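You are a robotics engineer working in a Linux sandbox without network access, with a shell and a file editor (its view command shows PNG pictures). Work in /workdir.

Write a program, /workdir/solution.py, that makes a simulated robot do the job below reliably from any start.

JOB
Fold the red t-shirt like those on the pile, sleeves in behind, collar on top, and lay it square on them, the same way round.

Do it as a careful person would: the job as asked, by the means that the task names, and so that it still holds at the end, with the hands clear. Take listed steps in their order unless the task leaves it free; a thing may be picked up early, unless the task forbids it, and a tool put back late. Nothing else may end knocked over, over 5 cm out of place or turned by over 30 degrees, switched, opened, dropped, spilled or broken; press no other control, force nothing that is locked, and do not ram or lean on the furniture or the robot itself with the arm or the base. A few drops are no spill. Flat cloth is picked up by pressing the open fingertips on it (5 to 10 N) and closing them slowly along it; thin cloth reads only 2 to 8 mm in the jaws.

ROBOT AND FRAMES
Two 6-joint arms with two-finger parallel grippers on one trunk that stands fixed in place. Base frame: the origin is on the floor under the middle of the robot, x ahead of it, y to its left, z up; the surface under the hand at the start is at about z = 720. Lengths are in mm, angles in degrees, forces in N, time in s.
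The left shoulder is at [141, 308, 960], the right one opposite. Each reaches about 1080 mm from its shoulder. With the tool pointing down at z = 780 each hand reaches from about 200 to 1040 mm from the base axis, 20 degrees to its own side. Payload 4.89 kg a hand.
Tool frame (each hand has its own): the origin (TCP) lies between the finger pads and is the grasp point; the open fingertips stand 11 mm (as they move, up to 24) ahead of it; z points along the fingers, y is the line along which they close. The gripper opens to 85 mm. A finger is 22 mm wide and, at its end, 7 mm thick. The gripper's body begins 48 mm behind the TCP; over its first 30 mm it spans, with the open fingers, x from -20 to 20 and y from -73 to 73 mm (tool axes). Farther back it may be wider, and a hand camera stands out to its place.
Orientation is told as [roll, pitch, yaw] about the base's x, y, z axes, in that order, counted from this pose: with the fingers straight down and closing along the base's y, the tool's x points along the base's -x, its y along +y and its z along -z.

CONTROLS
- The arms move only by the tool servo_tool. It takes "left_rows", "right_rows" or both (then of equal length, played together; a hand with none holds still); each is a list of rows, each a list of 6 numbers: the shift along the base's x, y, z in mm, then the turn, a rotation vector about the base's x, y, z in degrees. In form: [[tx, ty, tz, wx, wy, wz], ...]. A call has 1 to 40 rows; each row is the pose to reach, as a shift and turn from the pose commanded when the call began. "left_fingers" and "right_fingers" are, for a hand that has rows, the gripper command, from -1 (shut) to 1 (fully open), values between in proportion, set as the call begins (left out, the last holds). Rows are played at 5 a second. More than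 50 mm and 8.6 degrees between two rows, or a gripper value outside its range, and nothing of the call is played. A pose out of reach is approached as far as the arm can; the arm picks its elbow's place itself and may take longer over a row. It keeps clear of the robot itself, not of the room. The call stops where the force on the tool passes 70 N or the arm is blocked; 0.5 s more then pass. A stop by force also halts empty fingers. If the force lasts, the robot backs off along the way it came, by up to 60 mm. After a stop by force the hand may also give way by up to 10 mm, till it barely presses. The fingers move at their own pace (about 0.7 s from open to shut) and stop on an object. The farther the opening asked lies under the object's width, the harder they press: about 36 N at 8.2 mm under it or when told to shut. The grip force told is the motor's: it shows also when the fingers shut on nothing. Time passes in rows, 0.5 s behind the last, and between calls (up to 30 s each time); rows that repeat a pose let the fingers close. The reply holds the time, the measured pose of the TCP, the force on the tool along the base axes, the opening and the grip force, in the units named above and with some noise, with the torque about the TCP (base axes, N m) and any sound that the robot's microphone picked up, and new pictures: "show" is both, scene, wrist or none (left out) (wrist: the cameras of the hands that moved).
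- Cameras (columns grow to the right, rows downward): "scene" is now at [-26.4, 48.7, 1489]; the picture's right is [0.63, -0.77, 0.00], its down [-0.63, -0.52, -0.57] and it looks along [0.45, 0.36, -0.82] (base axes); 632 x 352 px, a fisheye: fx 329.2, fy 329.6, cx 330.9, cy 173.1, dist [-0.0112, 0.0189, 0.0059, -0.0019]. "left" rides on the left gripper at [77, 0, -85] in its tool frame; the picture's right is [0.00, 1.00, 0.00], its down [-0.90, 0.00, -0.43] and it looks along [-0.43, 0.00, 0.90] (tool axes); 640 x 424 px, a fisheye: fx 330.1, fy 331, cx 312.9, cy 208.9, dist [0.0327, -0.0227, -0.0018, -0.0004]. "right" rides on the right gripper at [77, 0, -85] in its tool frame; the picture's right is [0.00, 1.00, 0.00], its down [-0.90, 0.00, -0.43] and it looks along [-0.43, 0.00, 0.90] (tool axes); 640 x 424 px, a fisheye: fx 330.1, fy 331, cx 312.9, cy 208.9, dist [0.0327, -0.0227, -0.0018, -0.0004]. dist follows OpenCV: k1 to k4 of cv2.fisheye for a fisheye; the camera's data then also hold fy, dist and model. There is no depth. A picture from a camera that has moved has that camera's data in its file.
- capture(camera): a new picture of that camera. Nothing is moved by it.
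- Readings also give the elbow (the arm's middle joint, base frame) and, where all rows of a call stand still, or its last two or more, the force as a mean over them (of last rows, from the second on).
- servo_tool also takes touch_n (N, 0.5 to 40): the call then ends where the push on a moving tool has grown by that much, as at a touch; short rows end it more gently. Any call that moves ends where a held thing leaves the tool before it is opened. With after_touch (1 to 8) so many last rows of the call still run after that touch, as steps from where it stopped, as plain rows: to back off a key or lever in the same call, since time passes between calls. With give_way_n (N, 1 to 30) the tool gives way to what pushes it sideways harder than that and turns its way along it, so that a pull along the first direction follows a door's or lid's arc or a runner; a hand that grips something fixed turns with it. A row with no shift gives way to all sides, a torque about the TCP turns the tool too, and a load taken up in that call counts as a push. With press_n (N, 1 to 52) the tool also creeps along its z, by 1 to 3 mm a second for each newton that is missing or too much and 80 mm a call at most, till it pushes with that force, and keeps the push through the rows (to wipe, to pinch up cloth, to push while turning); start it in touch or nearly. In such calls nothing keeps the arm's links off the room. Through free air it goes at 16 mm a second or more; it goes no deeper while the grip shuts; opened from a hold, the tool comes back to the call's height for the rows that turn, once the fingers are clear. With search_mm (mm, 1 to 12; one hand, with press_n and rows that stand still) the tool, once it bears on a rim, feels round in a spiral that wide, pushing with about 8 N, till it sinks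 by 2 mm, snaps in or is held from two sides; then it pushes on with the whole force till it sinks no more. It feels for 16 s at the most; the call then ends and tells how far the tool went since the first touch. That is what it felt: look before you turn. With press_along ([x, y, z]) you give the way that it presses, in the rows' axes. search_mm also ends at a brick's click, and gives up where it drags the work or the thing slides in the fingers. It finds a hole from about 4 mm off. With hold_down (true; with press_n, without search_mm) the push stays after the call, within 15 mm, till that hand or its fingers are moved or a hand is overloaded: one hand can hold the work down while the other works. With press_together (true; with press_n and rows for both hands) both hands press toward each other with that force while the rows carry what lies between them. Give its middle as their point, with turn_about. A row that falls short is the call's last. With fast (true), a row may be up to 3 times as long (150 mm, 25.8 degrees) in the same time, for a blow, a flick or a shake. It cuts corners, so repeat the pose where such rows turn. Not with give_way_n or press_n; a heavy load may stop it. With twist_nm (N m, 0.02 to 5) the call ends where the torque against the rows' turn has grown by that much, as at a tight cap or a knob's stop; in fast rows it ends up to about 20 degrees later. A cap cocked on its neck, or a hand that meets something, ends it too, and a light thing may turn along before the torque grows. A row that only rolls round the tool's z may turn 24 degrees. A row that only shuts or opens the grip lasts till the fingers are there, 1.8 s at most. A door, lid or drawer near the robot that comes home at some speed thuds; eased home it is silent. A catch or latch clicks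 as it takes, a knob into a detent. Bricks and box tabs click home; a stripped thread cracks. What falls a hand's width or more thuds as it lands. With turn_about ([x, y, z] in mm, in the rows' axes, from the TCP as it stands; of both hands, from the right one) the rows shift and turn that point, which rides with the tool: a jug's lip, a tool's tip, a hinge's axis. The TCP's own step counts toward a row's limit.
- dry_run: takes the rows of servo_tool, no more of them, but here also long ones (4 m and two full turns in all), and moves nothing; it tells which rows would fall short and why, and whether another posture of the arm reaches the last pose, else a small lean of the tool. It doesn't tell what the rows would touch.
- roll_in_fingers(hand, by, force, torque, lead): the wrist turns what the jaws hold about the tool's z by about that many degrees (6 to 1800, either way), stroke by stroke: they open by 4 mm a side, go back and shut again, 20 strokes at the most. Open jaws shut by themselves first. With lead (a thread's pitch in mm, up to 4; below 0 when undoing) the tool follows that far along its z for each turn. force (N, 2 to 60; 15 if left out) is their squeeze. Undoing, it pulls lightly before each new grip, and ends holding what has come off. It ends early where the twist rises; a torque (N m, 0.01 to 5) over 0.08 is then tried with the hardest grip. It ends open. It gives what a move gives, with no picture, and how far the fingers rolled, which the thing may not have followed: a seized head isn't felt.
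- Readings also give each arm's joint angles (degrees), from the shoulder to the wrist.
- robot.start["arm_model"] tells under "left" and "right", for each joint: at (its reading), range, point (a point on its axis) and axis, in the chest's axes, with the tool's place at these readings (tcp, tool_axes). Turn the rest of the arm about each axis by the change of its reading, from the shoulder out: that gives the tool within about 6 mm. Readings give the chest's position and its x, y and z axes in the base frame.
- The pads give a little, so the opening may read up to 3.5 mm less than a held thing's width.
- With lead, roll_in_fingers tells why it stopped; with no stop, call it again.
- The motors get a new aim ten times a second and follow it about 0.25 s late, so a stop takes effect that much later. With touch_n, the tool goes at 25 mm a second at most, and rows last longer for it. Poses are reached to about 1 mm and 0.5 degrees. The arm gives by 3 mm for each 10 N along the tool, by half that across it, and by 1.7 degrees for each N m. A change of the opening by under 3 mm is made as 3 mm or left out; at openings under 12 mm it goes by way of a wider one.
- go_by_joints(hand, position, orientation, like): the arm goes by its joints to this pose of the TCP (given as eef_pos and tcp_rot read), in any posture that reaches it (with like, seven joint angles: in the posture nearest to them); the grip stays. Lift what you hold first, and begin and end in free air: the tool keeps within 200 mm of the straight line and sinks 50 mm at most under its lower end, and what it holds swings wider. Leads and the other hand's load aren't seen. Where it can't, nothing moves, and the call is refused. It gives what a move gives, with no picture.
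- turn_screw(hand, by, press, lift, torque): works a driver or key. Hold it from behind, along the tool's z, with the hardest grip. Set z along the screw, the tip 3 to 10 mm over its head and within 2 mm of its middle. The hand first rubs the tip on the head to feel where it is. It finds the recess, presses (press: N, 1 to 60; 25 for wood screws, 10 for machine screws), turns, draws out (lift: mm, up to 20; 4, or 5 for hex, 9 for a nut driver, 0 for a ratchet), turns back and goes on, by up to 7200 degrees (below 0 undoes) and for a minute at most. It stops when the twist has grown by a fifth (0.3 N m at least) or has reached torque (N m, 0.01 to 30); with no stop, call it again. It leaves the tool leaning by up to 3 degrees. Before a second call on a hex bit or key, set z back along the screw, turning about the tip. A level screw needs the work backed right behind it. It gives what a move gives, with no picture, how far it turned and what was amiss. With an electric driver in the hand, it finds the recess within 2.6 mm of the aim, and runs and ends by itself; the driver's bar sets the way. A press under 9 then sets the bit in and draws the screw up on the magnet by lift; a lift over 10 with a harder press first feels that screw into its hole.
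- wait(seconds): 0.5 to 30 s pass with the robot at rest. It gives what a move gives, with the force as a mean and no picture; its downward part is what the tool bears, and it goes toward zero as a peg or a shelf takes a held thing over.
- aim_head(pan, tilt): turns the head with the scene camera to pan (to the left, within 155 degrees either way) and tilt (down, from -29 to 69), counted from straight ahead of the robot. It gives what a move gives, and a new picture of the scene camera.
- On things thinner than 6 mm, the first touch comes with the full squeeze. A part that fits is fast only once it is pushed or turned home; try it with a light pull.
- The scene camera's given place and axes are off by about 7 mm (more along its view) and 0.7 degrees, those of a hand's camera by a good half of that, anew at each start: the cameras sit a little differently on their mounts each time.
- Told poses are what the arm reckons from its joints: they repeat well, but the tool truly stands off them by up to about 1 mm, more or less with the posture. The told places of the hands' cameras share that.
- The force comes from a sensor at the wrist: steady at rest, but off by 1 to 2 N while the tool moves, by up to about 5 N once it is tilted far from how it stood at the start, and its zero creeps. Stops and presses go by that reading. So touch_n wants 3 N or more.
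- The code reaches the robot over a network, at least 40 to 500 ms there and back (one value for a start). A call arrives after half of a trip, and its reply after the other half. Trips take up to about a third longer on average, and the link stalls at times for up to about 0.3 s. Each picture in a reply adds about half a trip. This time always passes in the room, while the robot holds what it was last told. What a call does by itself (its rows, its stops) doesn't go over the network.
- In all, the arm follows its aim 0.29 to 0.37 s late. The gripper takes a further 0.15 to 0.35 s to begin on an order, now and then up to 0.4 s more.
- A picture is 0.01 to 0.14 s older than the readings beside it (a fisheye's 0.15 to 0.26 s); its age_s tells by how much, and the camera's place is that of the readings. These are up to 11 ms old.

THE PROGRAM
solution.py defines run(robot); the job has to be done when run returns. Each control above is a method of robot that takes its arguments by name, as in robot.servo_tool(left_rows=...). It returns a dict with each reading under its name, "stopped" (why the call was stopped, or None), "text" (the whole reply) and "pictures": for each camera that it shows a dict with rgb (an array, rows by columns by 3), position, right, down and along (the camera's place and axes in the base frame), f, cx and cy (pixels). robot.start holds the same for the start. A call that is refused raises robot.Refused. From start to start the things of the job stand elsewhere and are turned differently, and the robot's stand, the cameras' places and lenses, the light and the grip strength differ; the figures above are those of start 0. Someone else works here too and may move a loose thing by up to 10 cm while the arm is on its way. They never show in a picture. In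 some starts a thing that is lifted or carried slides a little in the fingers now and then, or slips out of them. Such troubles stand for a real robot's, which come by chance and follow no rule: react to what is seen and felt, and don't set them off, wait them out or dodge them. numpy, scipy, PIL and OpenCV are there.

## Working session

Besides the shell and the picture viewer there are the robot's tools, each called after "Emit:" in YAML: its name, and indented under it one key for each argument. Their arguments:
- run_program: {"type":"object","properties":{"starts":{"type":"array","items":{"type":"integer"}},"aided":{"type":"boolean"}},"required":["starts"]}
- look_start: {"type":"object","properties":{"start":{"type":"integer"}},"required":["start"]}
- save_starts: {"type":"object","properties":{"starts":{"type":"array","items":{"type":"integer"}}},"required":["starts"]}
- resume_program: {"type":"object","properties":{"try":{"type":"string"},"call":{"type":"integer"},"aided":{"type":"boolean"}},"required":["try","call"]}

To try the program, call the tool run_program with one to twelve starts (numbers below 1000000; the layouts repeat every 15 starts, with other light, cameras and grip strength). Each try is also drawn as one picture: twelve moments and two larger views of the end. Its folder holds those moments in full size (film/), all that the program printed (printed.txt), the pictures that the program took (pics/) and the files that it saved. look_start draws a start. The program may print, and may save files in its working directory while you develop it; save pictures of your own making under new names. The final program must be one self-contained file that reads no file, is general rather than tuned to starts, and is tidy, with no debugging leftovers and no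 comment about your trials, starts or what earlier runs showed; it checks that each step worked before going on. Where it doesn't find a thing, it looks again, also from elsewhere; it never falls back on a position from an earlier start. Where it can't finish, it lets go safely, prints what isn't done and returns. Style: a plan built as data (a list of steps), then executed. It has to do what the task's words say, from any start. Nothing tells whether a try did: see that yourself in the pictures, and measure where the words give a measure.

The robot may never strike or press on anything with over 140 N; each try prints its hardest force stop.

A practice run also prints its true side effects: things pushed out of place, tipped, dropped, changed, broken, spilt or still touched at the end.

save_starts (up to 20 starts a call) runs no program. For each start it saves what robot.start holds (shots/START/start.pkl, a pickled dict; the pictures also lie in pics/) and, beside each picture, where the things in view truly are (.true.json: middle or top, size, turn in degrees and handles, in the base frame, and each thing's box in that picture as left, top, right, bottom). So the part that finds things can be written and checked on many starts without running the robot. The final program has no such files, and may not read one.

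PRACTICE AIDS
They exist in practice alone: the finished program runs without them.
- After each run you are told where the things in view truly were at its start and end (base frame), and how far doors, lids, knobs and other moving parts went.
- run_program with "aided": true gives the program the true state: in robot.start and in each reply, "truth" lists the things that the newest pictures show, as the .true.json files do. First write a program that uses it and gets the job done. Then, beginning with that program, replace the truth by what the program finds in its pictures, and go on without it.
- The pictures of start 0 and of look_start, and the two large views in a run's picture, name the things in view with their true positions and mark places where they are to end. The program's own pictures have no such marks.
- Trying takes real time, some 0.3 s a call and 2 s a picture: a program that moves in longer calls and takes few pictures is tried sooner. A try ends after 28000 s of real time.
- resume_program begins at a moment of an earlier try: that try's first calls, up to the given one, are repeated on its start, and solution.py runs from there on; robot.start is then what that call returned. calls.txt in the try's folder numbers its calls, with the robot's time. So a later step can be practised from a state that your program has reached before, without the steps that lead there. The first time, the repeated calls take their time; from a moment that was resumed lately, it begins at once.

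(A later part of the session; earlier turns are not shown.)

```bash
cd /workdir && cat src/50_eyes* src/60_handling*
```

```text
# ---------------------------------------------------------------- looking

class Shirt:
    """The red shirt as a view from above shows it."""

    def __init__(self, view):
        colours, self.view = view.colours, view
        red = largest_patch(colours.red)
        if red.sum() * view.cell ** 2 < 8000:
            raise Trouble("the red shirt is not in sight")
        pale = (colours.saturation < 0.24) | (abs(colours.hue - 45) < 20)
        printed = pale & hull_of(red) & (colours.value > 0.9 * np.median(colours.value[red]))
        printed = ndimage.binary_opening(printed, iterations=2)
        self.mask = ndimage.binary_fill_holes(largest_patch(red | ndimage.binary_dilation(printed)))
        self.points, self.outline = view.points(self.mask), view.outline(self.mask)
        self.area = len(self.points) * view.cell ** 2
        self.print_area = (printed & self.mask).sum() * view.cell ** 2
        self.middle = (self.points.min(0) + self.points.max(0)) / 2
        self.depths = view.cell * (ndimage.distance_transform_edt(self.mask) - ndimage.distance_transform_edt(~self.mask))

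    def depth(self, places):
        """How far inside the outline these places lie; below zero outside it."""
        return self.view.sample(self.depths, places)

    def covers(self, place):
        return self.depth(place[None])[0] > 0

    def inside(self, tip, by=18.0):
        """A place just inside a tip of the outline, and the way that the tip points."""
        out = unit(tip - self.points[norm(self.points - tip) < 45].mean(0))
        return tip - by * out, out

    def bulk(self, tip):
        """Which share of the ground round a tip is covered: little where a thin corner sticks out."""
        return np.sum(norm(self.points - tip) < 55) * self.view.cell ** 2 / (np.pi * 55 ** 2)

    def tips(self):
        """The corners of the outline. First come thin ones with a straight flank, as a sleeve or the hem has."""
        outline = self.outline
        return outline.ring[sorted(outline.corners, key=lambda i: self.bulk(outline.ring[i]) - 0.0015 * outline.straight_from(i))]


class Eyes:
    """Takes pictures with the hands' cameras and finds things in them."""

    def __init__(self, hands):
        self.hands, self.room = hands, hands.room
        start = hands.reading["pictures"]
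        self.mount = {hand: (start[hand]["position"] - hands.at[hand][:3]) @ tool_axes(hands.at[hand])
                      for hand in HANDS}
        self.first_pictures = [Picture(start[name], hands.at.get(name)) for name in (*HANDS, "scene")]
        self.error = {hand: np.zeros(2) for hand in HANDS}
        self.asides = itertools.cycle((0.0, -20.0, 20.0))

    def picture(self, hand):
        at = self.hands.at[hand]
        picture = Picture(self.hands.robot.capture(camera=hand)["pictures"][hand], at, self.hands.opening(hand))
        picture.origin[:2] -= self.error[hand] @ [heading(at[3]), heading(at[3] + 90)]
        return picture

    def pose_with_camera_at(self, hand, xy, z, yaw, lean=(0.0, 0.0)):
        p = pose(xy, z, yaw, lean)
        p[:2] -= (tool_axes(p) @ self.mount[hand])[:2]
        return p

    def within_reach(self, hand, xy, reach=560.0):
        base = self.hands.arms[hand].base[:2]
        return base + unit(xy - base) * np.clip(norm(xy - base), 300, reach)

    def look_pose(self, hand, target, forward, aside=0.0, z=LOOK_Z):
        """A pose that has the target in the middle of the part of the picture that the fingers leave free."""
        height = z + 85 - TABLE
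        camera = self.within_reach(hand, target - 0.2 * height * forward + aside * left_of(forward),
                                   560 + 0.8 * (LOOK_Z - z))
        slant = unit(target - camera) * np.degrees(np.arctan2(norm(target - camera), height))
        p = self.pose_with_camera_at(hand, camera, z, bearing(forward), slant - 17 * forward)
        return self.hands.arms[hand].leaning_to_reach(p)

    def look(self, target):
        """A picture of a place from either hand; the one from more nearly above comes first."""
        forward = unit(target)
        options = [{hand: self.look_pose(hand, target, forward, apart * self.hands.arms[hand].side) for hand in HANDS}
                   for apart in (120, 160, 210, 280, 360)]
        goals = max(options, key=lambda option: min(self.room.for_hands(option), 5))
        self.hands.travel(goals, grips=dict.fromkeys(HANDS, OPEN))
        return sorted(map(self.picture, HANDS), key=lambda picture: norm(picture.origin[:2] - target))

    def look_closely(self, target):
        """One picture from nearer by, with the other hand out of the way."""
        hand = min(HANDS, key=lambda hand: norm(self.hands.arms[hand].base[:2] - target))
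        forward = unit(target - self.hands.arms[hand].base[:2])
        self.hands.travel({hand: self.look_pose(hand, target, forward, z=1130.0)}, grips=dict.fromkeys(HANDS, OPEN))
        return self.picture(hand)

    def look_round(self):
        """Pictures of the whole work surface, from elsewhere than the last time."""
        pictures, aside = [], next(self.asides)
        for back, turn in ((0, 0), (35, 0), (0, -45)):
            goals = {hand: self.room.rest_pose(hand, aside) for hand in HANDS}
            for hand, goal in goals.items():
                goal[2:] += [-2 * back, turn * self.hands.arms[hand].side, *(-back * heading(goal[3]))]
            self.hands.travel(goals, grips=dict.fromkeys(HANDS, OPEN))
            pictures += map(self.picture, HANDS)
        return pictures

    def spot_shirt(self, pictures):
        """Roughly where the shirt is: the largest red patch on or against the mat. With none, where to search."""
        view = TopView(pictures, self.room.middle, 900, TABLE, 4.0)
        near_mat = ndimage.distance_transform_edt(~largest_patch(view.colours.mat, 2)) * view.cell < 150
        points = view.points(largest_patch(view.colours.red & near_mat))
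        return points.mean(0) if len(points) * view.cell ** 2 > 3000 else self.room.middle

    def shirt(self, near, z=TABLE + 4):
        """The whole shirt from above. Looks again if it isn't where expected or is cut off."""
        for _ in range(4):
            pictures = self.look(near)
            try:
                shirt = Shirt(TopView(pictures, near, 480, z, 2.0))
            except Trouble:
                near = self.spot_shirt(pictures + self.look_round())
                continue
            if norm(shirt.middle - near) > 90:
                near = shirt.middle
                continue
            cut = shirt.view.cut_off(shirt.mask)
            if len(cut):
                shirt = Shirt(TopView(pictures + self.look((cut.mean(0) + near) / 2), shirt.middle, 480, z, 2.0))
            return shirt
        raise Trouble("the red shirt is not in sight")

    def has_moved(self, shirt, hand):
        """Whether the shirt under a hand no longer lies as it was seen."""
        view = TopView([self.picture(hand)], self.hands.at[hand][:2], 130, shirt.view.z, 3.0)
        depth = shirt.depth(view.grid)
        changed = view.colours.mat & (depth > 20) | view.colours.red & (depth < -50) & (self.room.on_mat(view.grid) > 30)
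        return changed.sum() * view.cell ** 2 > 1500

    def mat(self, pictures):
        """The rectangle that most pictures show as mat."""
        votes = 0
        for picture in pictures:
            view = TopView([picture], self.room.middle, 1000, TABLE, 4.0)
            counts = view.seen & (norm(view.grid - picture.origin[:2]) < 850) & (view.grid[..., 0] > PLATE_FRONT - 20)
            votes = votes + counts * np.where(view.colours.mat, 1.0, -0.7)
        patch = largest_patch(votes > 0, 4)
        if patch.sum() * view.cell ** 2 < 3e5:
            raise Trouble("the mat is not in sight")
        return Rectangle.fitted(view.outline(patch).ring)

    def top_of_pile(self, pictures, near, half, z, cell):
        """The view, and the patch of it that the uppermost folded shirt fills."""
        view = TopView(pictures, near, half, z, cell)
        dyed = view.colours.dyed & (self.room.mat.distance(view.grid) < 15)
        patch = largest_patch(dyed, int(16 / cell))
        if patch.sum() * cell ** 2 < 8000:
            raise Trouble("the pile is not in sight")
        alike = abs(wrap(view.colours.hue - np.median(view.colours.hue[patch]))) < 30
        return view, ndimage.binary_fill_holes(largest_patch(dyed & alike, 2))

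    def spot_pile(self, pictures):
        view, patch = self.top_of_pile(pictures, self.room.middle, 800, TABLE + 35, 4.0)
        return view.points(patch).mean(0)

    def pile(self, near):
        """The uppermost folded shirt, with its collar to the front and with its rounded edges, which lie in shade."""
        for _ in range(4):
            picture = self.look_closely(near)
            try:
                view, patch = self.top_of_pile([picture], near, 320, self.room.pile_top - 6, 1.5)
            except Trouble:
                near = self.spot_pile(self.look_round())
                continue
            ring = view.outline(patch).ring
            if not len(view.cut_off(patch)) and norm(ring.mean(0) - near) < 60:
                shape = folded_shape(ring)
                return Rectangle(shape.origin, shape.forward, *(shape.size + 12))
            near = ring.mean(0)
        raise Trouble("the pile is not wholly in sight")

    def calibrate(self, hand, landmark):
        """Find by how much a camera misplaces things: turned about itself, it has to see the shirt stay put."""
        camera = self.within_reach(hand, landmark - 170 * unit(landmark - self.hands.arms[hand].base[:2]), 580)
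        yaws = bearing(landmark - camera) + np.array([-45.0, 45.0])
        views = []
        for yaw in yaws:
            self.hands.travel({hand: self.pose_with_camera_at(hand, camera, LOOK_Z, yaw)})
            views.append(TopView([self.picture(hand)], landmark, 300, TABLE, 1.5))
        first, second = (view.colours.red.astype(np.float32) for view in views)
        inner = np.s_[16:-16, 16:-16]
        both = ndimage.binary_erosion(views[0].seen & views[1].seen, np.ones((33, 33))).astype(np.float32)
        misfit = cv2.matchTemplate(first, second[inner], cv2.TM_SQDIFF, mask=both[inner])
        if misfit.min() < 0.05 * (second * both).sum() - 100:
            shift = 1.5 * (np.array(np.unravel_index(misfit.argmin(), misfit.shape)) - 16)
            turns = [np.array([heading(yaw), heading(yaw + 90)]).T for yaw in yaws]
            self.error[hand] += np.linalg.solve(turns[0] - turns[1], shift)



# ---------------------------------------------------------------- handling cloth

def fold_track(line, height, back, drag, resting):
    """The fingertips' track for a fold on the mat: up till the flap hangs free, then down over the flap.

    `line` stands on the fold and faces the part that is to end on top. The fold comes to lie `drag` behind it.
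    """
    rise, fall = np.linspace(0, 1, 4), np.linspace(0, 1, 7)
    return pose(line.at(np.r_[back * rise, back - (back + drag) * fall]),
                TABLE + np.r_[height * rise, height + (resting - height) * fall],
                bearing(line.forward) + 90, np.outer(np.r_[0 * rise, fall], line.forward))


def lift_track(line, goal, floor):
    """The fingertips' track that lifts the shirt by its cross fold, on this line, and drapes it over the pile."""
    rise, cross, fall = np.linspace(0, 1, 4), np.r_[np.linspace(0, 1, 6)[1:], 1, 1], np.linspace(0, 1, 10)
    rim, hang = goal.size[0] / 2, goal.size[0] - 25
    yaw, turn = bearing(line.forward) + 90, wrap(bearing(goal.forward) - bearing(line.forward))
    lifted, over = line.at(190), goal.at(rim + 40)
    return np.vstack([pose(line.at(190 * rise), TABLE + (hang + 28) * rise, yaw),
                      pose(lifted + np.outer(cross, over - lifted), floor + 20 + hang, yaw + turn * cross),
                      pose(goal.at(rim + 40 - (2 * rim + 13) * fall), floor + hang + 10 - (hang - 12) * fall, yaw + turn,
                           np.outer(fall, goal.forward))])


class Shove:
    """A push that slides the pile along an arc toward a place, or an array of such pushes.

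    The open fingers bear on the side of the lowest shirt. They steer the pile so long as the arc is wide.
    """

    RADIUS = 400.0
    LEANS = (36.0, 18.0, 0.0)    # a hand that leans stays clear of a shirt that juts out on top

    def __init__(self, pile, place):
        aim, chord = bearing(place - pile.origin), norm(place - pile.origin)
        side = np.round(wrap(aim - bearing(pile.forward)) / 90)
        way = bearing(pile.forward) + 90 * side
        askew = wrap(aim - way)
        bend = np.sign(askew) * np.minimum(abs(askew), np.degrees(chord / (2 * self.RADIUS)))
        self.length = chord * np.cos(np.radians(askew - bend)) / np.sinc(bend / 180)
        gone, bent = (np.multiply.outer(np.linspace(0, 1, 7), whole) for whole in (self.length, bend))
        middles = Frame(pile.origin, heading(way + bent)).at(gone * np.sinc(bent / 180))
        self.piles = Rectangle(middles, heading(bearing(pile.forward) + 2 * bent), *pile.size)
        self.way = way + 2 * bent
        self.edges = Frame(middles - np.where(side % 2, *pile.size[::-1])[..., None] / 2 * heading(self.way), heading(self.way))

    @classmethod
    def choices(cls):
        """Places in the pile's frame to which one push takes it."""
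        side, length, bend = np.meshgrid(np.arange(0, 360, 90), np.arange(40.0, 481.0, 40.0), np.linspace(-0.9, 0.9, 5))
        return (length[..., None] * heading(side + bend * np.degrees(length / (2 * cls.RADIUS)))).reshape(-1, 2)

    def clearance(self, free):
        """The least that a measure of free ground comes to along the push: round the pile, and at the fingers."""
        rim = self.piles.local_corners()
        rim = np.vstack([rim, (rim + np.roll(rim, 1, 0)) / 2])
        return np.min([*(free(self.piles.at(*point)) for point in rim), free(self.edges.at(-45)) - 50], (0, 1))

    def paths(self, room, loaded):
        """Each way for a hand to come up to the pile, push it and draw back, as (room, hand, path)."""
        stations, gap = [0, *range(7), 6], np.r_[30, np.zeros(7), 30].reshape(-1, *[1] * self.length.ndim)
        edges, way = self.edges[stations], self.way[stations]
        for hand, lean, turn in itertools.product(HANDS, self.LEANS[:2 if loaded else 3], (180, 0)):
            ahead, up = FINGER / 2 * heading(lean)
            azimuth = room.arms[hand].azimuth(edges.origin[3])
            yaw = way - way[3] + azimuth + wrap(way[3] + turn - azimuth)
            path = with_tips_at(edges.at(-ahead - gap), TABLE + 4 + up, yaw, lean * edges.forward, OPEN)
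            yield room.for_hands({hand: path}).min(0), hand, path

    def room_both_ways(self, room):
        """The least room that a hand has for this push and for the one that brings the pile back, loaded."""
        back = Shove(self.piles[-1], self.piles[0].origin)
        return np.min([np.max([option[0] for option in shove.paths(room, shove is back)], 0) for shove in (self, back)], 0)


class Handling:
    """Pinches cloth up, drapes it and lets go of it."""

    TILT = 28.0     # how far the fingers lean as they lay an edge down
    ASKEW = 10.0    # leaning farther toward one finger, the other one misses the cloth

    def __init__(self, hands, eyes):
        self.hands, self.eyes, self.room, self.arms = hands, eyes, hands.room, hands.arms
        self.taken = {}

    def either_way(self, hand, path):
        """A path as it is for the two ways round that a hand can hold the same thing."""
        azimuth = self.arms[hand].azimuth(path[0, :2])
        nearer = azimuth + wrap(path[0, 3] - azimuth, 180)
        return [path + [0, 0, 0, yaw - path[0, 3], 0, 0] for yaw in (nearer, nearer - np.copysign(180, nearer - azimuth))]

    def shares(self, *paths):
        """Every way to give each path to a hand, as (merit, room, paths by hand); the best comes first."""
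        options = []
        for hands in itertools.permutations(HANDS, len(paths)):
            for ways in itertools.product(*map(self.either_way, hands, paths)):
                given, awkward, room = {}, 0.0, np.inf
                for hand, way in zip(hands, ways):
                    arm = self.arms[hand]
                    given[hand] = arm.leaning_to_reach(way)
                    extra_lean = norm(given[hand][:, 4:] - way[:, 4:])
                    awkward += (0.03 * abs(way[0, 3] - arm.azimuth(way[0, :2])) + 0.002 * norm(way[0, :2] - arm.base[:2])
                                + 1.5 * extra_lean[0] + 0.2 * extra_lean.max())
                    askew = abs(given[hand][0, 4:] @ heading(way[0, 3] + 90))
                    room = min(room, 8 * (self.ASKEW - askew))
                room = min(room, self.room.for_hands(given).min())
                options.append((min(room, 35) + 2 * min(room - 8, 0) - awkward, room, given))
        return sorted(options, key=lambda option: -option[0])

    def hover(self, poses, opening):
        """Bring the open fingers over these poses."""
        if any(abs(self.room.pile.distance(p[:2])) < opening / 2 + 8 for p in poses.values()):
            raise NoRoom("the fingers would straddle the pile's edge")
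        self.hands.travel({hand: raised(p, self.room.floor(p[:2]) + fingertip_reach(opening) + 70) for hand, p in poses.items()},
                          grips=dict.fromkeys(poses, opening))

    def pinch(self, poses, shirt, opening):
        """From above these poses, press the open fingertips on the cloth and shut them."""
        hands, lowest = self.hands, TABLE + fingertip_reach(opening)
        if any(self.eyes.has_moved(shirt, hand) for hand in poses):
            raise Missed("the shirt has been moved")
        hands.move({hand: [raised(p, hands.at[hand][2] - 46)] for hand, p in poses.items()})
        for hand, p in poses.items():
            hands.move({hand: [raised(p, lowest - 4)]}, speed=25, touch_n=6)
        self.taken = {hand: raised(hands.at[hand], max(hands.at[hand][2], lowest + 3)) for hand in poses}
        if not hands.move({hand: [p] for hand, p in self.taken.items()}, grips=dict.fromkeys(poses, 0.0)):
            hands.grip(dict.fromkeys(poses, 0.0))
        if min(map(hands.opening, poses)) < 1.0:
            raise Missed("the fingers shut on nothing")

    def carry(self, paths, speed):
        if not self.hands.move(paths, speed) or min(map(self.hands.opening, paths)) < 0.5:
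            raise Trouble("a move with the shirt was stopped, or the shirt slipped")

    def let_go(self, direction, opening):
        """Open the fingers and brush them out over the edge that they held, which flattens it."""
        paths = {}
        for hand in self.taken:
            at = self.hands.at[hand]
            out = at + np.r_[40 * direction, 0, 0, 0, 0]
            paths[hand] = [at] * 4 + [*self.arms[hand].leaning_to_reach([out, raised(out, out[2] + 90)])]
        self.taken = {}
        if not self.hands.move(paths, speed=160, grips=dict.fromkeys(paths, opening)):
            self.put_down()

    def put_down(self):
        """After a mishap: lower what the hands hold to where they took it, let go and rise."""
        hands = self.hands
        if any(norm(hands.at[hand][:3] - p[:3]) > 20 for hand, p in self.taken.items()):
            hands.move({hand: [raised(hands.at[hand], max(hands.at[hand][2], HOVER_Z)), raised(p, HOVER_Z + 50), raised(p, p[2] + 40)]
                        for hand, p in self.taken.items()}, speed=160)
        self.taken = {}
        for hand in HANDS:
            at = hands.at[hand]
            hands.move({hand: [at] * 5 + [raised(at, max(at[2], HOVER_Z + 50))]}, speed=160, grips={hand: 50.0})

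    def lay_out(self, shirt, grip, yaw, side):
        """Lift the shirt by one place and draw that toward one side of the mat. Gives a frame there that faces along it."""
        room = self.room
        end, angle = room.places()
        way = heading(angle)
        cloth = np.min([room.for_cloth(end - back * way) - wide
                        for back, wide in ((-80, 30), (0, 60), (150, 120), (300, 140), (430, 110), (560, 30))], 0)
        end, angle, way, cloth = (part[cloth > min(cloth.max() - 30, -10)] for part in (end, angle, way, cloth))
        both = np.min([room.for_two([end + 75 * way, end - 410 * way], z).max(0) for z in (TABLE + 24, HOVER_Z + 100)], 0)
        best = None
        for hand, arm in self.arms.items():
            last = pose(end, TABLE + 32, arm.azimuth(end) + wrap(angle - arm.azimuth(end), 180))
            high = arm.leaning_to_reach(pose(end - 540 * way, TABLE + 540, last[:, 3]))
            rooms = np.min([cloth, both, room.for_hands({hand: last}), room.for_hands({hand: high}) + 30], 0)
            for (first,) in self.either_way(hand, pose([grip], TABLE + 24, yaw)):
                first = arm.leaning_to_reach(first)
                score = (np.minimum(rooms, 40) + 2 * min(room.for_hands({hand: first}) - 10, 0) - 0.02 * norm(high[:, :2] - grip)
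                         - 0.03 * abs(last[:, 3] - first[3]) - 0.1 * norm(high[:, 4:]) - 2 * norm(first[4:]) + 35 * side * way[:, 1])
                i = np.argmax(score)
                if best is None or score[i] > best[0]:
                    best = score[i], hand, first, high[i], last[i], way[i]
        _, hand, first, high, last, way = best
        if room.for_hands({hand: first}) < -10:
            raise NoRoom("no hand gets at this place")
        self.hover({hand: first}, 45)
        self.pinch({hand: first}, shirt, 45)
        low = last + np.r_[-70 * way, 18, 0, 0, 0]
        down = self.arms[hand].leaning_to_reach(high + np.outer(np.linspace(0, 1, 5)[1:], low - high))
        up = self.hands.swing(hand, raised(self.hands.at[hand], 900), high, 0)
        self.carry({hand: np.vstack([up, high, high, down, last])}, 240)
        self.let_go(way, 45)
        return Frame(last[:2], -way)

    def spread(self, shirt, grips, span, drop, flip, wanted):
        """Lift the shirt by two places, pull it taut between them and draw it out on the mat.

        `span` is about how far apart they will be and `drop` how far the shirt hangs. `flip` is what turning it
        over is worth, and `wanted` rates frames on the held edge that face along it. Gives the frame chosen.
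        """
        options = [(merit, Pair(self.arms, {hand: path[0] for hand, path in given.items()}))
                   for merit, room, given in self.shares(*[pose([xy], TABLE + 24, yaw) for xy, yaw in grips]) if room > -3][:4]
        landings = [(merit, pair, *self.landing(pair, shirt, span, drop, flip, wanted)) for merit, pair in options]
        if not any(np.isfinite(landing[2]) for landing in landings):
            raise NoRoom("the hands have no room to lift the shirt by both places")
        _, pair, _, frame, angle = max(landings, key=lambda landing: landing[0] / 2 + landing[2])
        hands, run, top = self.hands, drop + 70, TABLE + drop + 60
        self.hover(pair.first, 40)
        self.pinch(pair.first, shirt, 40)
        self.carry(pair.lifted(frame.at(run), top, angle, np.linspace(0, 1, 5)), 240)
        pull = heading(angle) * max(span + 60 - pair.gap, 30) / 2
        hands.move({hand: [hands.at[hand] + np.r_[arm.side * pull, 0, 0, 0, 0]] for hand, arm in self.arms.items()},
                   speed=50, touch_n=3.5)
        width = norm(tips_of(hands.at["left"]) - tips_of(hands.at["right"])) - 16
        self.carry(pair.at(frame.at(np.r_[np.linspace(run, 60, 5), 0]), np.r_[np.linspace(top, TABLE + 50, 5), TABLE + 30], angle, width), 220)
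        self.let_go(-frame.forward, 45)
        return frame

    def landing(self, pair, shirt, span, drop, flip, wanted):
        """Where best to draw out the shirt that this pair of hands holds: a score, the frame and the hands' line."""
        room, run, top = self.room, drop + 70, TABLE + drop + 60
        lying = np.copysign(1, dot(shirt.points.mean(0) - pair.middle, heading(pair.angle - 90)))
        end, angle = room.places(20.0, 7.5)
        end, angle = end[abs(angle - 90) < 100], angle[abs(angle - 90) < 100]
        flipped = np.repeat([False, True], len(end))
        end, angle = np.tile(end, (2, 1)), np.tile(angle, 2)
        frame = Frame(end, heading(angle - 90 * lying + 180 * flipped))
        cloth = np.min([room.for_cloth(frame.at(back, wide * side)) for side in (-1, 0, 1) for back, wide
                        in ((-35, span / 2), (drop / 3, 200), (drop * 0.7, 250), (drop, 200), (run, 130))], 0)
        keep = np.flatnonzero(cloth > min(cloth.max() - 30, -15))
        frame, angle, cloth, flipped = (part[keep[::len(keep) // 4000 + 1]] for part in (frame, angle, cloth, flipped))
        low, high = pair.at(frame.at(-40), TABLE + 24, angle, span), pair.at(frame.at(run), top, angle, span)
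        passed = [pair.lifted(frame.at(run), top, angle, share) for share in (0.0, 0.25, 0.5, 0.75, 1.0)]
        passed += [high, pair.at(frame.at(run / 2), (TABLE + top) / 2, angle, span), pair.at(frame.at(-40), TABLE + 120, angle, span)]
        clear = np.min([room.for_hands(low), *(room.for_hands(poses) + 5 for poses in passed)], 0)
        score = (np.minimum(np.minimum(cloth, clear + 20), 40) + 2 * np.minimum(clear - 10, 0) + wanted(frame) + flip * flipped
                 - 0.03 * abs(angle - 90) - 0.02 * abs(angle - pair.angle) - 0.01 * norm(frame.at(run) - pair.middle))
        for hand in HANDS:
            lean = norm(high[hand][:, 4:])
            score -= 0.1 * lean + 0.4 * np.maximum(lean - 25, 0) + 2 * norm(low[hand][:, 4:])
        i = np.argmax(np.where(clear > -12, score, -np.inf))
        return score[i] if clear[i] > -12 else -np.inf, frame[i], angle[i]

    def ways_along(self, track, span, stretch=0.0):
        """The hands' paths for holding a ridge `span` apart and stretching it a little, with their room; the best come first.

        The track's lean is a share of TILT. Where the hands need room they tilt less, lean apart or lean to one side.
        """
        track = np.vstack([track, track[-1] - np.r_[40 * unit(track[-1, 4:]), 0, 0, 0, 0]])
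        along, lifted = heading(track[:, 3]), np.arange(len(track))[:, None] > 0
        aside = along * np.interp(np.arange(len(track)), (0, len(track) / 2), (0, 1))[:, None]
        apart, options = (span + stretch * lifted) / 2, []
        for sway in (0, 12, -12):
            for share, parted in itertools.product((1.0, 0.5, 0.0), (0, 8, 16)):
                lean = np.where(lifted, share, 1) * self.TILT * track[:, 4:] + sway * aside
                merit, room, given = self.shares(*(with_tips_at(track[:, :2] + side * apart * along, track[:, 2], track[:, 3],
                                                                lean - side * parted * along * lifted) for side in (1, -1)))[0]
                options.append((merit + 12 * share - parted - abs(sway) / 2, room, given))
            if not -120 < max(room for _, room, _ in options) < 5:
                break
        return [option[1:] for option in sorted(options, key=lambda option: -option[0])]

    def follow(self, shirt, opening, track, *hold):
        """Pinch up a ridge with both hands, take it along a track and let go of it."""
        for room, given in self.ways_along(track, *hold)[:4]:
            if room > -15:
                first = {hand: path[0] for hand, path in given.items()}
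                self.hover(first, opening)
                if self.hands.can_follow(given):
                    self.pinch(first, shirt, opening)
                    self.carry({hand: path[1:-1] for hand, path in given.items()}, 135)
                    return self.let_go(-unit(track[-1, 4:]), 30)
        raise NoRoom("the hands have no room for this fold")

    def push(self, shove, loaded):
        """Slide the pile over the mat, with or without the red shirt on it."""
        hands = self.hands
        room, hand, path = max(shove.paths(self.room, loaded), key=lambda option: min(option[0], 15))
        if room < -10:
            raise NoRoom("no hand gets behind the pile")
        hands.travel({hand: raised(path[0], HOVER_Z)}, grips={hand: OPEN})
        hands.move({hand: [raised(path[0], path[0, 2] + 45)]})
        if hands.move({hand: path[:1]}, speed=25, touch_n=6):
            hands.move({hand: path[1:]}, speed=70)
        hands.move({hand: [raised(hands.at[hand], HOVER_Z)]})

    def feel_height(self, xy, above):
        """The height at which shut fingertips meet something as they come down on a place."""
        (hand, (p,)), = self.shares(with_tips_at([xy], above, bearing(xy)))[0][2].items()
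        self.hands.travel({hand: p}, grips={hand: 0.0})
        touched = not self.hands.move({hand: [p - [0, 0, above - TABLE - 10, 0, 0, 0]]}, speed=9, touch_n=3.5)
        height = tips_of(self.hands.at[hand])[2]
        self.hands.move({hand: [p]})
        if not touched:
            raise Trouble("the pile is not where it was seen")
        return height + 1


class Pair:
    """Two hands that hold the cloth and move as one."""

    def __init__(self, arms, first):
        self.arms, self.first = arms, first
        between = first["left"][:2] - first["right"][:2]
        self.middle, self.gap, self.angle = first["right"][:2] + between / 2, norm(between), 90 + wrap(bearing(between) - 90)

    def at(self, middle, z, angle, width):
        return {hand: arm.leaning_to_reach(pose(middle + arm.side * width / 2 * heading(angle), z, self.first[hand][3] + angle - self.angle))
                for hand, arm in self.arms.items()}

    def lifted(self, middle, z, angle, share):
        """The poses at some share of the way from where the cloth was taken up to this place."""
        return self.at(self.middle + (middle - self.middle) * np.asarray(share)[..., None], np.interp(share, (0, 0.7), (HOVER_Z, z)),
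                       self.angle + (angle - self.angle) * share, self.gap - 10)
```

```bash
cd /workdir && cat src/70_job*
```

```text
# ---------------------------------------------------------------- the job

class Job:
    """The steps of the job. Each ends with a look at the shirt, and raises Trouble if it didn't work."""

    MOVES = 40           # at most this many moves go into spreading the shirt out
    SIZE_SLACK = 25.0    # how far a neat shirt's size and edges may be off the pile's
    STICKING_OUT = 15.0
    BULGE = 3.0          # a thick edge looks this much farther out than it is

    def __init__(self, robot):
        self.hands = Hands(robot)
        self.room, self.eyes = self.hands.room, Eyes(self.hands)
        self.handling, self.pattern = Handling(self.hands, self.eyes), Pattern()
        self.shirt = None    # as last seen
        self.frame = None    # from the middle of its hem to its collar, once it lies flat
        self.laid = None     # on the part that was last held, facing the rest
        self.moves = []
        self.trail = []      # where the pile stood before each push that is not yet undone
        self.chance = np.random.default_rng(0)

    def look(self, near=None, z=TABLE + 5):
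        self.shirt = self.eyes.shirt(self.shirt.middle if near is None else near, z)

    def look_again(self):
        """After a mishap: see where the shirt is now, and keep its frame with it."""
        before = self.shirt
        if before is not None:
            self.look(z=before.view.z)
        if self.frame is not None:
            self.frame = Frame(self.frame.origin + self.shirt.middle - before.middle, self.frame.forward)

    # Finding things

    def survey(self):
        hands, eyes, room = self.hands, self.eyes, self.room
        room.middle = eyes.spot_shirt(eyes.first_pictures)
        hands.move({hand: [hands.arms[hand].leaning_to_reach(raised(hands.at[hand], 1150))] for hand in HANDS})
        pictures = eyes.look_round()
        room.set_mat(eyes.mat(pictures))
        near, pile = eyes.spot_shirt(pictures), eyes.spot_pile(pictures)
        room.pile_top = self.handling.feel_height(pile, TABLE + 110)
        for hand in HANDS:
            eyes.calibrate(hand, near)
        room.pile = eyes.pile(pile)
        self.look(near)

    # Spreading the shirt out

    def spread_out(self):
        """Handle the shirt till it lies flat and face up, where and how it can be folded."""
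        with contextlib.suppress(NoRoom):
            self.return_pile()
        self.moves.append(None)
        while (choice := self.next_move()) is not None:
            if sum(move is not None for move in self.moves) >= self.MOVES:
                raise Trouble("the shirt does not come to lie flat")
            self.moves.append(choice[0])
            try:
                self.laid = choice[0](*choice[1:])
            except Trouble:
                self.moves.append(None)
                self.handling.put_down()
                self.look()
            else:
                self.look(self.laid.at(200))

    def next_move(self):
        """The move that gets most out of how the shirt lies, with its arguments; None if it is ready to be folded."""
        shirt, outline, moves = self.shirt, self.shirt.outline, self.moves
        if shirt.covers(self.room.pile.origin):
            return (self.take_off_pile,)
        body, hem_score = self.pattern.find_hem(outline)
        self.frame = self.flat_frame(body) if hem_score > 0.7 else None
        face_up, hem_holds = shirt.print_area > 1000, moves[-4:].count(self.hold_by_hem)
        if self.frame is not None and face_up and moves[-1] == self.hold_by_hem:
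            if self.off_course(self.frame.forward) < 60 and self.fold_room(self.frame) > (-25 if hem_holds > 1 else -5):
                return None
        if moves[-4:].count(None) < 2:
            face = 1 if face_up else -1
            if self.frame is not None and face * self.frame.forward[0] < -0.3:
                # It would end with its collar toward the robot. Two hands can't swap sides, but one can turn it round.
                return self.draw_out, outline.nearest_corner(self.frame.at(*Pattern.TIP * (1, face))), 1
            if (self.frame is not None or hem_score > 0.8) and hem_holds < 3:
                return self.hold_by_hem, body, face_up
            top, sleeve_score, side = self.pattern.find_sleeve(outline)
            sleeve, opposite = (top.at(*Pattern.TIP * (1, s)) for s in (side, -side))
            missing = norm(outline.nearest_corner(opposite) - opposite)
            shows = sleeve_score > 0.85 and missing < 130 or sleeve_score > 0.7 and missing < 60 and hem_score < 0.6
            if shows and moves[-3:].count(self.hold_by_sleeves) < 2:
                return self.hold_by_sleeves, top
            if moves[-1] == self.draw_out:
                head = outline.farthest(-self.laid.forward)
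                tail = outline.ring[np.argmax(norm(outline.ring - head))]
                if norm(tail - head) > 440:
                    return self.hold_by_ends, head, tail
                if moves[-3:].count(self.draw_out) < 3:
                    return self.draw_out, tail
            elif sleeve_score > 0.76:
                return self.draw_out, outline.nearest_corner(sleeve)
            elif moves[-1] == self.hold_by_ends and moves.count(self.hold_by_ends) % 3:
                return self.draw_out, outline.farthest(self.laid.forward)
        tips = shirt.tips()[:3 if self.draw_out in moves else 1]
        return self.draw_out, tips[self.chance.integers(len(tips))], 1

    def neck(self, frame):
        """The middle of the neck near where this frame has it, or None if the outline doesn't show it there."""
        outline, chosen = self.shirt.outline, self.pattern.chosen
        frame = self.pattern.refit(outline, frame, chosen(("neck", "shoulder")))
        return frame.at(*Pattern.NAPE) if self.pattern.agreement(outline, frame, chosen(("neck",))) > 0.7 else None

    def flat_frame(self, body):
        """The frame from hem to collar, or None if the shirt doesn't lie flat between them."""
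        nape = self.neck(body)
        if nape is None or (abs(body.local(nape) - Pattern.NAPE) > (22, 25)).any() or self.shirt.area < 118000:
            return None
        return Frame(body.origin, unit(nape - body.origin))

    def off_course(self, forward):
        """By how much the collar points away from the way that is best for the move onto the pile."""
        return abs(wrap(bearing(forward) - np.clip(bearing(self.room.pile.forward), -20, 20)))

    def fold_room(self, frame):
        """The least room that the hands have in any fold of a shirt that lies flat in this frame."""
        low, high, room = TABLE + 24, TABLE + 190, self.room
        folds = [np.minimum.reduce([room.for_two([frame.at(15, across * side), frame.at(384, across * side)], z)
                                    for across, z in ((120, low), (-60, high))]) for side in (1, -1)]
        folds.append(room.for_lift([(frame, 200, low), (frame, 390, high + 60)]))
        return np.min(np.max(folds, 1), 0)

    def handiness(self, frame):
        """Rates a flat shirt's frame, from 0 down: by the room for its folds and by its way round."""
        room = self.fold_room(frame)
        return 0.4 * np.minimum(room - 25, 0) + 2 * np.minimum(room, 0) - 0.5 * np.maximum(self.off_course(frame.forward) - 15, 0)

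    def whim(self, frame):
        """A liking for some direction, which grows each time that a move is made again, so that nothing repeats for ever."""
        return min(7 * self.moves[:-1].count(self.moves[-1]), 28) * dot(frame.forward, heading(137.5 * len(self.moves)))

    def draw_out(self, tip, side=None):
        """Draw the shirt out long by a tip: to the left (1), to the right (-1), or to the side on which the tip lies."""
        grip, out = self.shirt.inside(tip, 20)
        return self.handling.lay_out(self.shirt, grip, bearing(out), side or np.sign(tip[1] - self.shirt.middle[1]))

    def take_off_pile(self):
        pile = self.room.pile
        places = pile.at(*np.array([(60, 40), (60, -40), (0, 0)]).T)
        laid = self.handling.lay_out(self.shirt, places[np.argmax(self.shirt.depth(places) > 0)], bearing(pile.forward), 1)
        self.room.pile = self.eyes.pile(pile.origin)
        return laid

    def hold_by_ends(self, *tips):
        """The ends of a shirt drawn out long are a sleeve and the opposite corner of the hem. This bares the other sleeve."""
        grips = [(grip, bearing(out)) for grip, out in map(self.shirt.inside, tips)]
        return self.handling.spread(self.shirt, grips, 470, 350, 0, lambda laid: np.minimum(self.room.for_two(
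            [laid.at(150, 220), laid.at(150, -220)], HOVER_Z).max(0) - 50, 0) + self.whim(laid))

    def hold_by_sleeves(self, frame):
        """This lays the body flat and bares both corners of the hem."""
        tips = [self.shirt.outline.nearest_corner(frame.at(*Pattern.TIP * (1, side))) for side in (1, -1)]
        grips = [(grip, bearing(out) + 90) for grip, out in map(self.shirt.inside, tips)]

        def wanted(laid):
            at_hem = self.room.for_two([laid.at(330, side * Pattern.HEM[1]) for side in (1, -1)], TABLE + 24).max(0)
            return np.minimum(at_hem - 30, 0) - 80 * np.maximum(abs(laid.forward[:, 1]) - 0.6, 0) + self.whim(laid)

        return self.handling.spread(self.shirt, grips, 440, 350, 0, wanted)

    def hold_by_hem(self, frame, face_up):
        """This lays the shoulders and the collar flat as well, and turns the shirt over if its back shows."""
        grips = []
        for side in (1, -1):
            out = unit(frame.at(-1, side) - frame.origin)
            grips.append((self.shirt.outline.nearest(frame.at(0, side * Pattern.HEM[1]) + 25 * out) - 18 * out, bearing(out)))
        return self.handling.spread(self.shirt, grips, 290, 440, -100 if face_up else 60, lambda laid: self.handiness(laid) + self.whim(laid))

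    # Folding

    def fold_side(self, side, drag, taper):
        """Fold one side with its sleeve in behind. The fold is pulled taut, and runs a little inward at the shoulder."""
        frame, half = self.frame, self.room.pile.size[1] / 2 - 4
        length, nape = frame.local(self.shirt.outline.ring)[:, 0].max(), self.neck(frame)
        along, across = Pattern.NAPE if nape is None else frame.local(nape)
        fold = side * half + np.clip(across / 2, -6, 6)
        low, high = frame.at(15, fold + side), frame.at(length - 44, fold - side * taper)
        line = Frame((low + high) / 2, -side * left_of(unit(high - low)))
        stretch = np.clip(Pattern.NAPE[0] + 10 - along, 4, 20)
        self.handling.follow(self.shirt, 40, fold_track(line, 170, 162, drag, 12), norm(high - low), stretch)
        self.look()

        outline = self.shirt.outline
        edge, sticking_out = outline.edge(frame, -line.forward, ((25, -400), (length - 70, 400)))
        frame = Frame(edge.at(-half), -side * left_of(edge.forward))
        hem, _ = outline.edge(frame, -frame.forward, ((-300, -half), (-100, half)))
        self.frame = Frame(frame.at(frame.local(hem.origin)[0]), frame.forward)
        nape = self.neck(self.frame)
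        if sticking_out > self.STICKING_OUT or nape is None or abs(self.frame.local(nape)[1]) > 22:
            raise Trouble("the side is not folded straight")

    def folded(self, forward):
        """The rectangle round the folded shirt, with this way to the front."""
        ring = self.shirt.outline.ring
        shape = Rectangle.fitted(ring).facing(forward).reaching(ring)
        if shape.distance(ring).max() > self.STICKING_OUT:
            raise Trouble("something sticks out of the folded shirt")
        return shape

    def stack(self):
        """Lift the shirt by its cross fold and drape it over the pile, which is slid nearer if both hands don't get there."""
        room, shape = self.room, self.folded(self.frame.forward)
        room.pile = self.eyes.pile(room.pile.origin)
        if abs(shape.size[1] - room.pile.size[1]) > self.SIZE_SLACK:
            raise Trouble("the shirt is not as wide as the pile")
        for _ in range(5):
            with contextlib.suppress(NoRoom):
                self.handling.follow(self.shirt, 56, *self.lift_plan(shape, room.pile))
                return self.look(room.pile.origin, room.pile_top + 14)
            place = self.route_to_berth(shape)[0]
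            self.trail.append(room.pile)
            self.shove_pile(place)
        raise NoRoom("the hands don't get the shirt onto the pile")

    def cross_fold(self, shape):
        """The line on which the lower half of the shirt is folded in behind. A little length goes into the bend."""
        return Frame(shape.at(shape.size[0] / 2 - self.room.pile.size[0] - 6), shape.forward)

    def lift_plan(self, shape, pile):
        """The track for lifting the shirt onto the pile, and how far apart the hands hold its cross fold."""
        return lift_track(self.cross_fold(shape), pile, self.room.pile_top), max(shape.size[1] - 48, 128)

    # Sliding the pile

    def free_of_shirt(self, xy):
        return np.minimum(self.room.on_mat(xy) - 10, -self.shirt.depth(xy) - 30)

    def berth_merit(self, shape, piles):
        """Rates places of the pile for the lift onto it: by the hands' reach and room, and by how far the shirt is turned."""
        room, line, length = self.room, self.cross_fold(shape)[None], piles.size[0]
        reach = np.max([norm(piles.at(80) - arm.base[:2]) for arm in room.arms.values()], 0)
        merit = -0.1 * np.maximum(reach, 950) - 0.15 * abs(wrap(bearing(piles.forward) - bearing(shape.forward)))
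        near, high = piles[reach < 1150], room.pile_top + length + 20
        rooms = np.full(len(merit), -200.0)
        rooms[reach < 1150] = room.for_lift([(line, 0, TABLE + 24), (line, 190, high), (near, length / 2 + 40, high),
                                             (near, -length / 2 - 10, room.pile_top + 100)]).max(0)
        return merit + np.minimum(rooms, 20)

    def route_to_berth(self, shape):
        """The places through which to push the pile so that both hands get the shirt onto it."""
        room, choices, found = self.room, Shove.choices(), []
        piles, routes, merits = room.pile[None], np.zeros((1, 0, 2)), np.zeros(1)
        for _ in range(2):
            start, choice = np.indices((len(routes), len(choices))).reshape(2, -1)
            places = piles[start].at(*choices[choice].T)
            shoves = Shove(piles[start], places)
            clear = shoves.clearance(self.free_of_shirt)
            merits, free = merits[start] + np.minimum(clear, 15) / 2 - 0.02 * shoves.length - 25, np.flatnonzero(clear > 0)
            berths = self.berth_merit(shape, shoves.piles[-1][free])
            best = np.argsort(-merits[free] - berths)[:len(choices)]
            rooms = Shove(piles[start[free[best]]], places[free[best]]).room_both_ways(room)
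            best, rooms = best[rooms > -4], rooms[rooms > -4]
            piles, merits = shoves.piles[-1][free[best]], merits[free[best]] + np.minimum(rooms, 15) / 2
            routes = np.concatenate([routes[start[free[best]]], piles.origin[:, None]], 1)
            found += zip(merits + berths[best], routes, (piles[i] for i in range(len(routes))))
        for _, route, berth in sorted(found, key=lambda option: -option[0])[:12]:
            if self.handling.ways_along(*self.lift_plan(shape, berth))[0][0] > -5:
                return route
        raise NoRoom("the pile can't be brought within reach of both hands")

    def shove_pile(self, place):
        """Push the pile toward a place and see where it has gone. With the red shirt on it, that shows where."""
        room, pile = self.room, self.room.pile
        shove, seat = Shove(pile, place), pile.local(self.shirt.points.mean(0))
        loaded = self.shirt.covers(pile.origin)
        if not loaded and shove.clearance(self.free_of_shirt) < -25:
            raise NoRoom("the shirt lies in the pile's way")
        self.handling.push(shove, loaded)
        room.pile = shove.piles[-1]
        if loaded:
            self.look(room.pile.origin, room.pile_top + 14)
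            room.pile.origin = room.pile.origin + self.shirt.points.mean(0) - room.pile.at(*seat)
        else:
            room.pile = self.eyes.pile(room.pile.origin)

    def return_pile(self):
        """Push the pile back the way that it came."""
        while self.trail:
            goal = self.trail[-1]
            for _ in range(4):
                if norm(self.room.pile.origin - goal.origin) > 18:
                    self.shove_pile(goal.origin)
            if norm(self.room.pile.origin - goal.origin) > 35 or self.room.pile.forward @ goal.forward < 0.9:
                raise NoRoom("the pile is not back in its place")
            self.trail.pop()

    # The last look

    def inspect(self):
        self.check_cover()
        pile, shirt = self.room.pile, self.shirt
        packet, local = self.folded(pile.forward), pile.local(shirt.outline.ring)
        beyond = np.array([-local.min(0), local.max(0)]) - pile.size / 2 - self.BULGE
        offs = np.vstack([beyond, beyond.sum(0), pile.local(packet.corners()) - pile.local_corners()])
        if abs(offs).max() > self.SIZE_SLACK - 2:
            raise Trouble("the shirt does not lie square on the pile")
        nape = self.neck(Frame(packet.at(packet.size[0] / 2 - Pattern.HORN[0]), packet.forward))
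        if shirt.print_area < 1000 or hollow(packet, shirt.outline.ring) < 4 or nape is None or abs(packet.local(nape)[1]) > 22:
            raise Trouble("the collar does not show in the middle on top")

    def check_cover(self):
        shirt, view = self.shirt, self.shirt.view
        bare = view.colours.dyed & (shirt.depth(view.grid) < -40) & (self.room.pile.distance(view.grid) < 100)
        if bare.sum() * view.cell ** 2 > 1500:
            raise Trouble("the shirt does not cover the pile")


# ---------------------------------------------------------------- the plan

Step = collections.namedtuple("Step", "name action arguments again_from")
ATTEMPTS = 5


def plan(job):
    """The steps in their order. A step that fails names the one from which the work is taken up again."""
    return [
        Step("find the mat, the pile and the shirt", job.survey, (), 0),
        Step("spread the shirt out, face up", job.spread_out, (), 1),
        Step("fold its left side in behind", job.fold_side, (1, 25, 3), 1),
        Step("fold its right side in behind", job.fold_side, (-1, 0, 9), 1),
        Step("fold it in half and lay it on the pile", job.stack, (), 1),
        Step("see that the shirt lies neatly", job.inspect, (), 1),
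        Step("push the pile back to its place, if it was moved", job.return_pile, (), 6),
        Step("see that the shirt still covers the pile", job.check_cover, (), 1),
    ]


def carry_out(job, steps, index=0):
    """Do the steps. Gives those that are not done."""
    failures, upset = 0, False
    while index < len(steps) and failures < ATTEMPTS:
        step = steps[index]
        try:
            if upset:
                job.look_again()
            step.action(*step.arguments)
            index, upset = index + 1, False
        except (Trouble, job.hands.robot.Refused) as trouble:
            print(f"Could not {step.name}: {trouble}.")
            job.handling.put_down()
            index = index if isinstance(trouble, Missed) else step.again_from
            failures, upset = failures + 1, True
    return steps[index:]


def run(robot):
    job = Job(robot)
    left = carry_out(job, plan(job))
    with contextlib.suppress(Trouble, robot.Refused):
        job.return_pile()
    print("Not done: " + "; ".join(step.name for step in left) + "." if left else "The folded shirt lies on the pile.")
```

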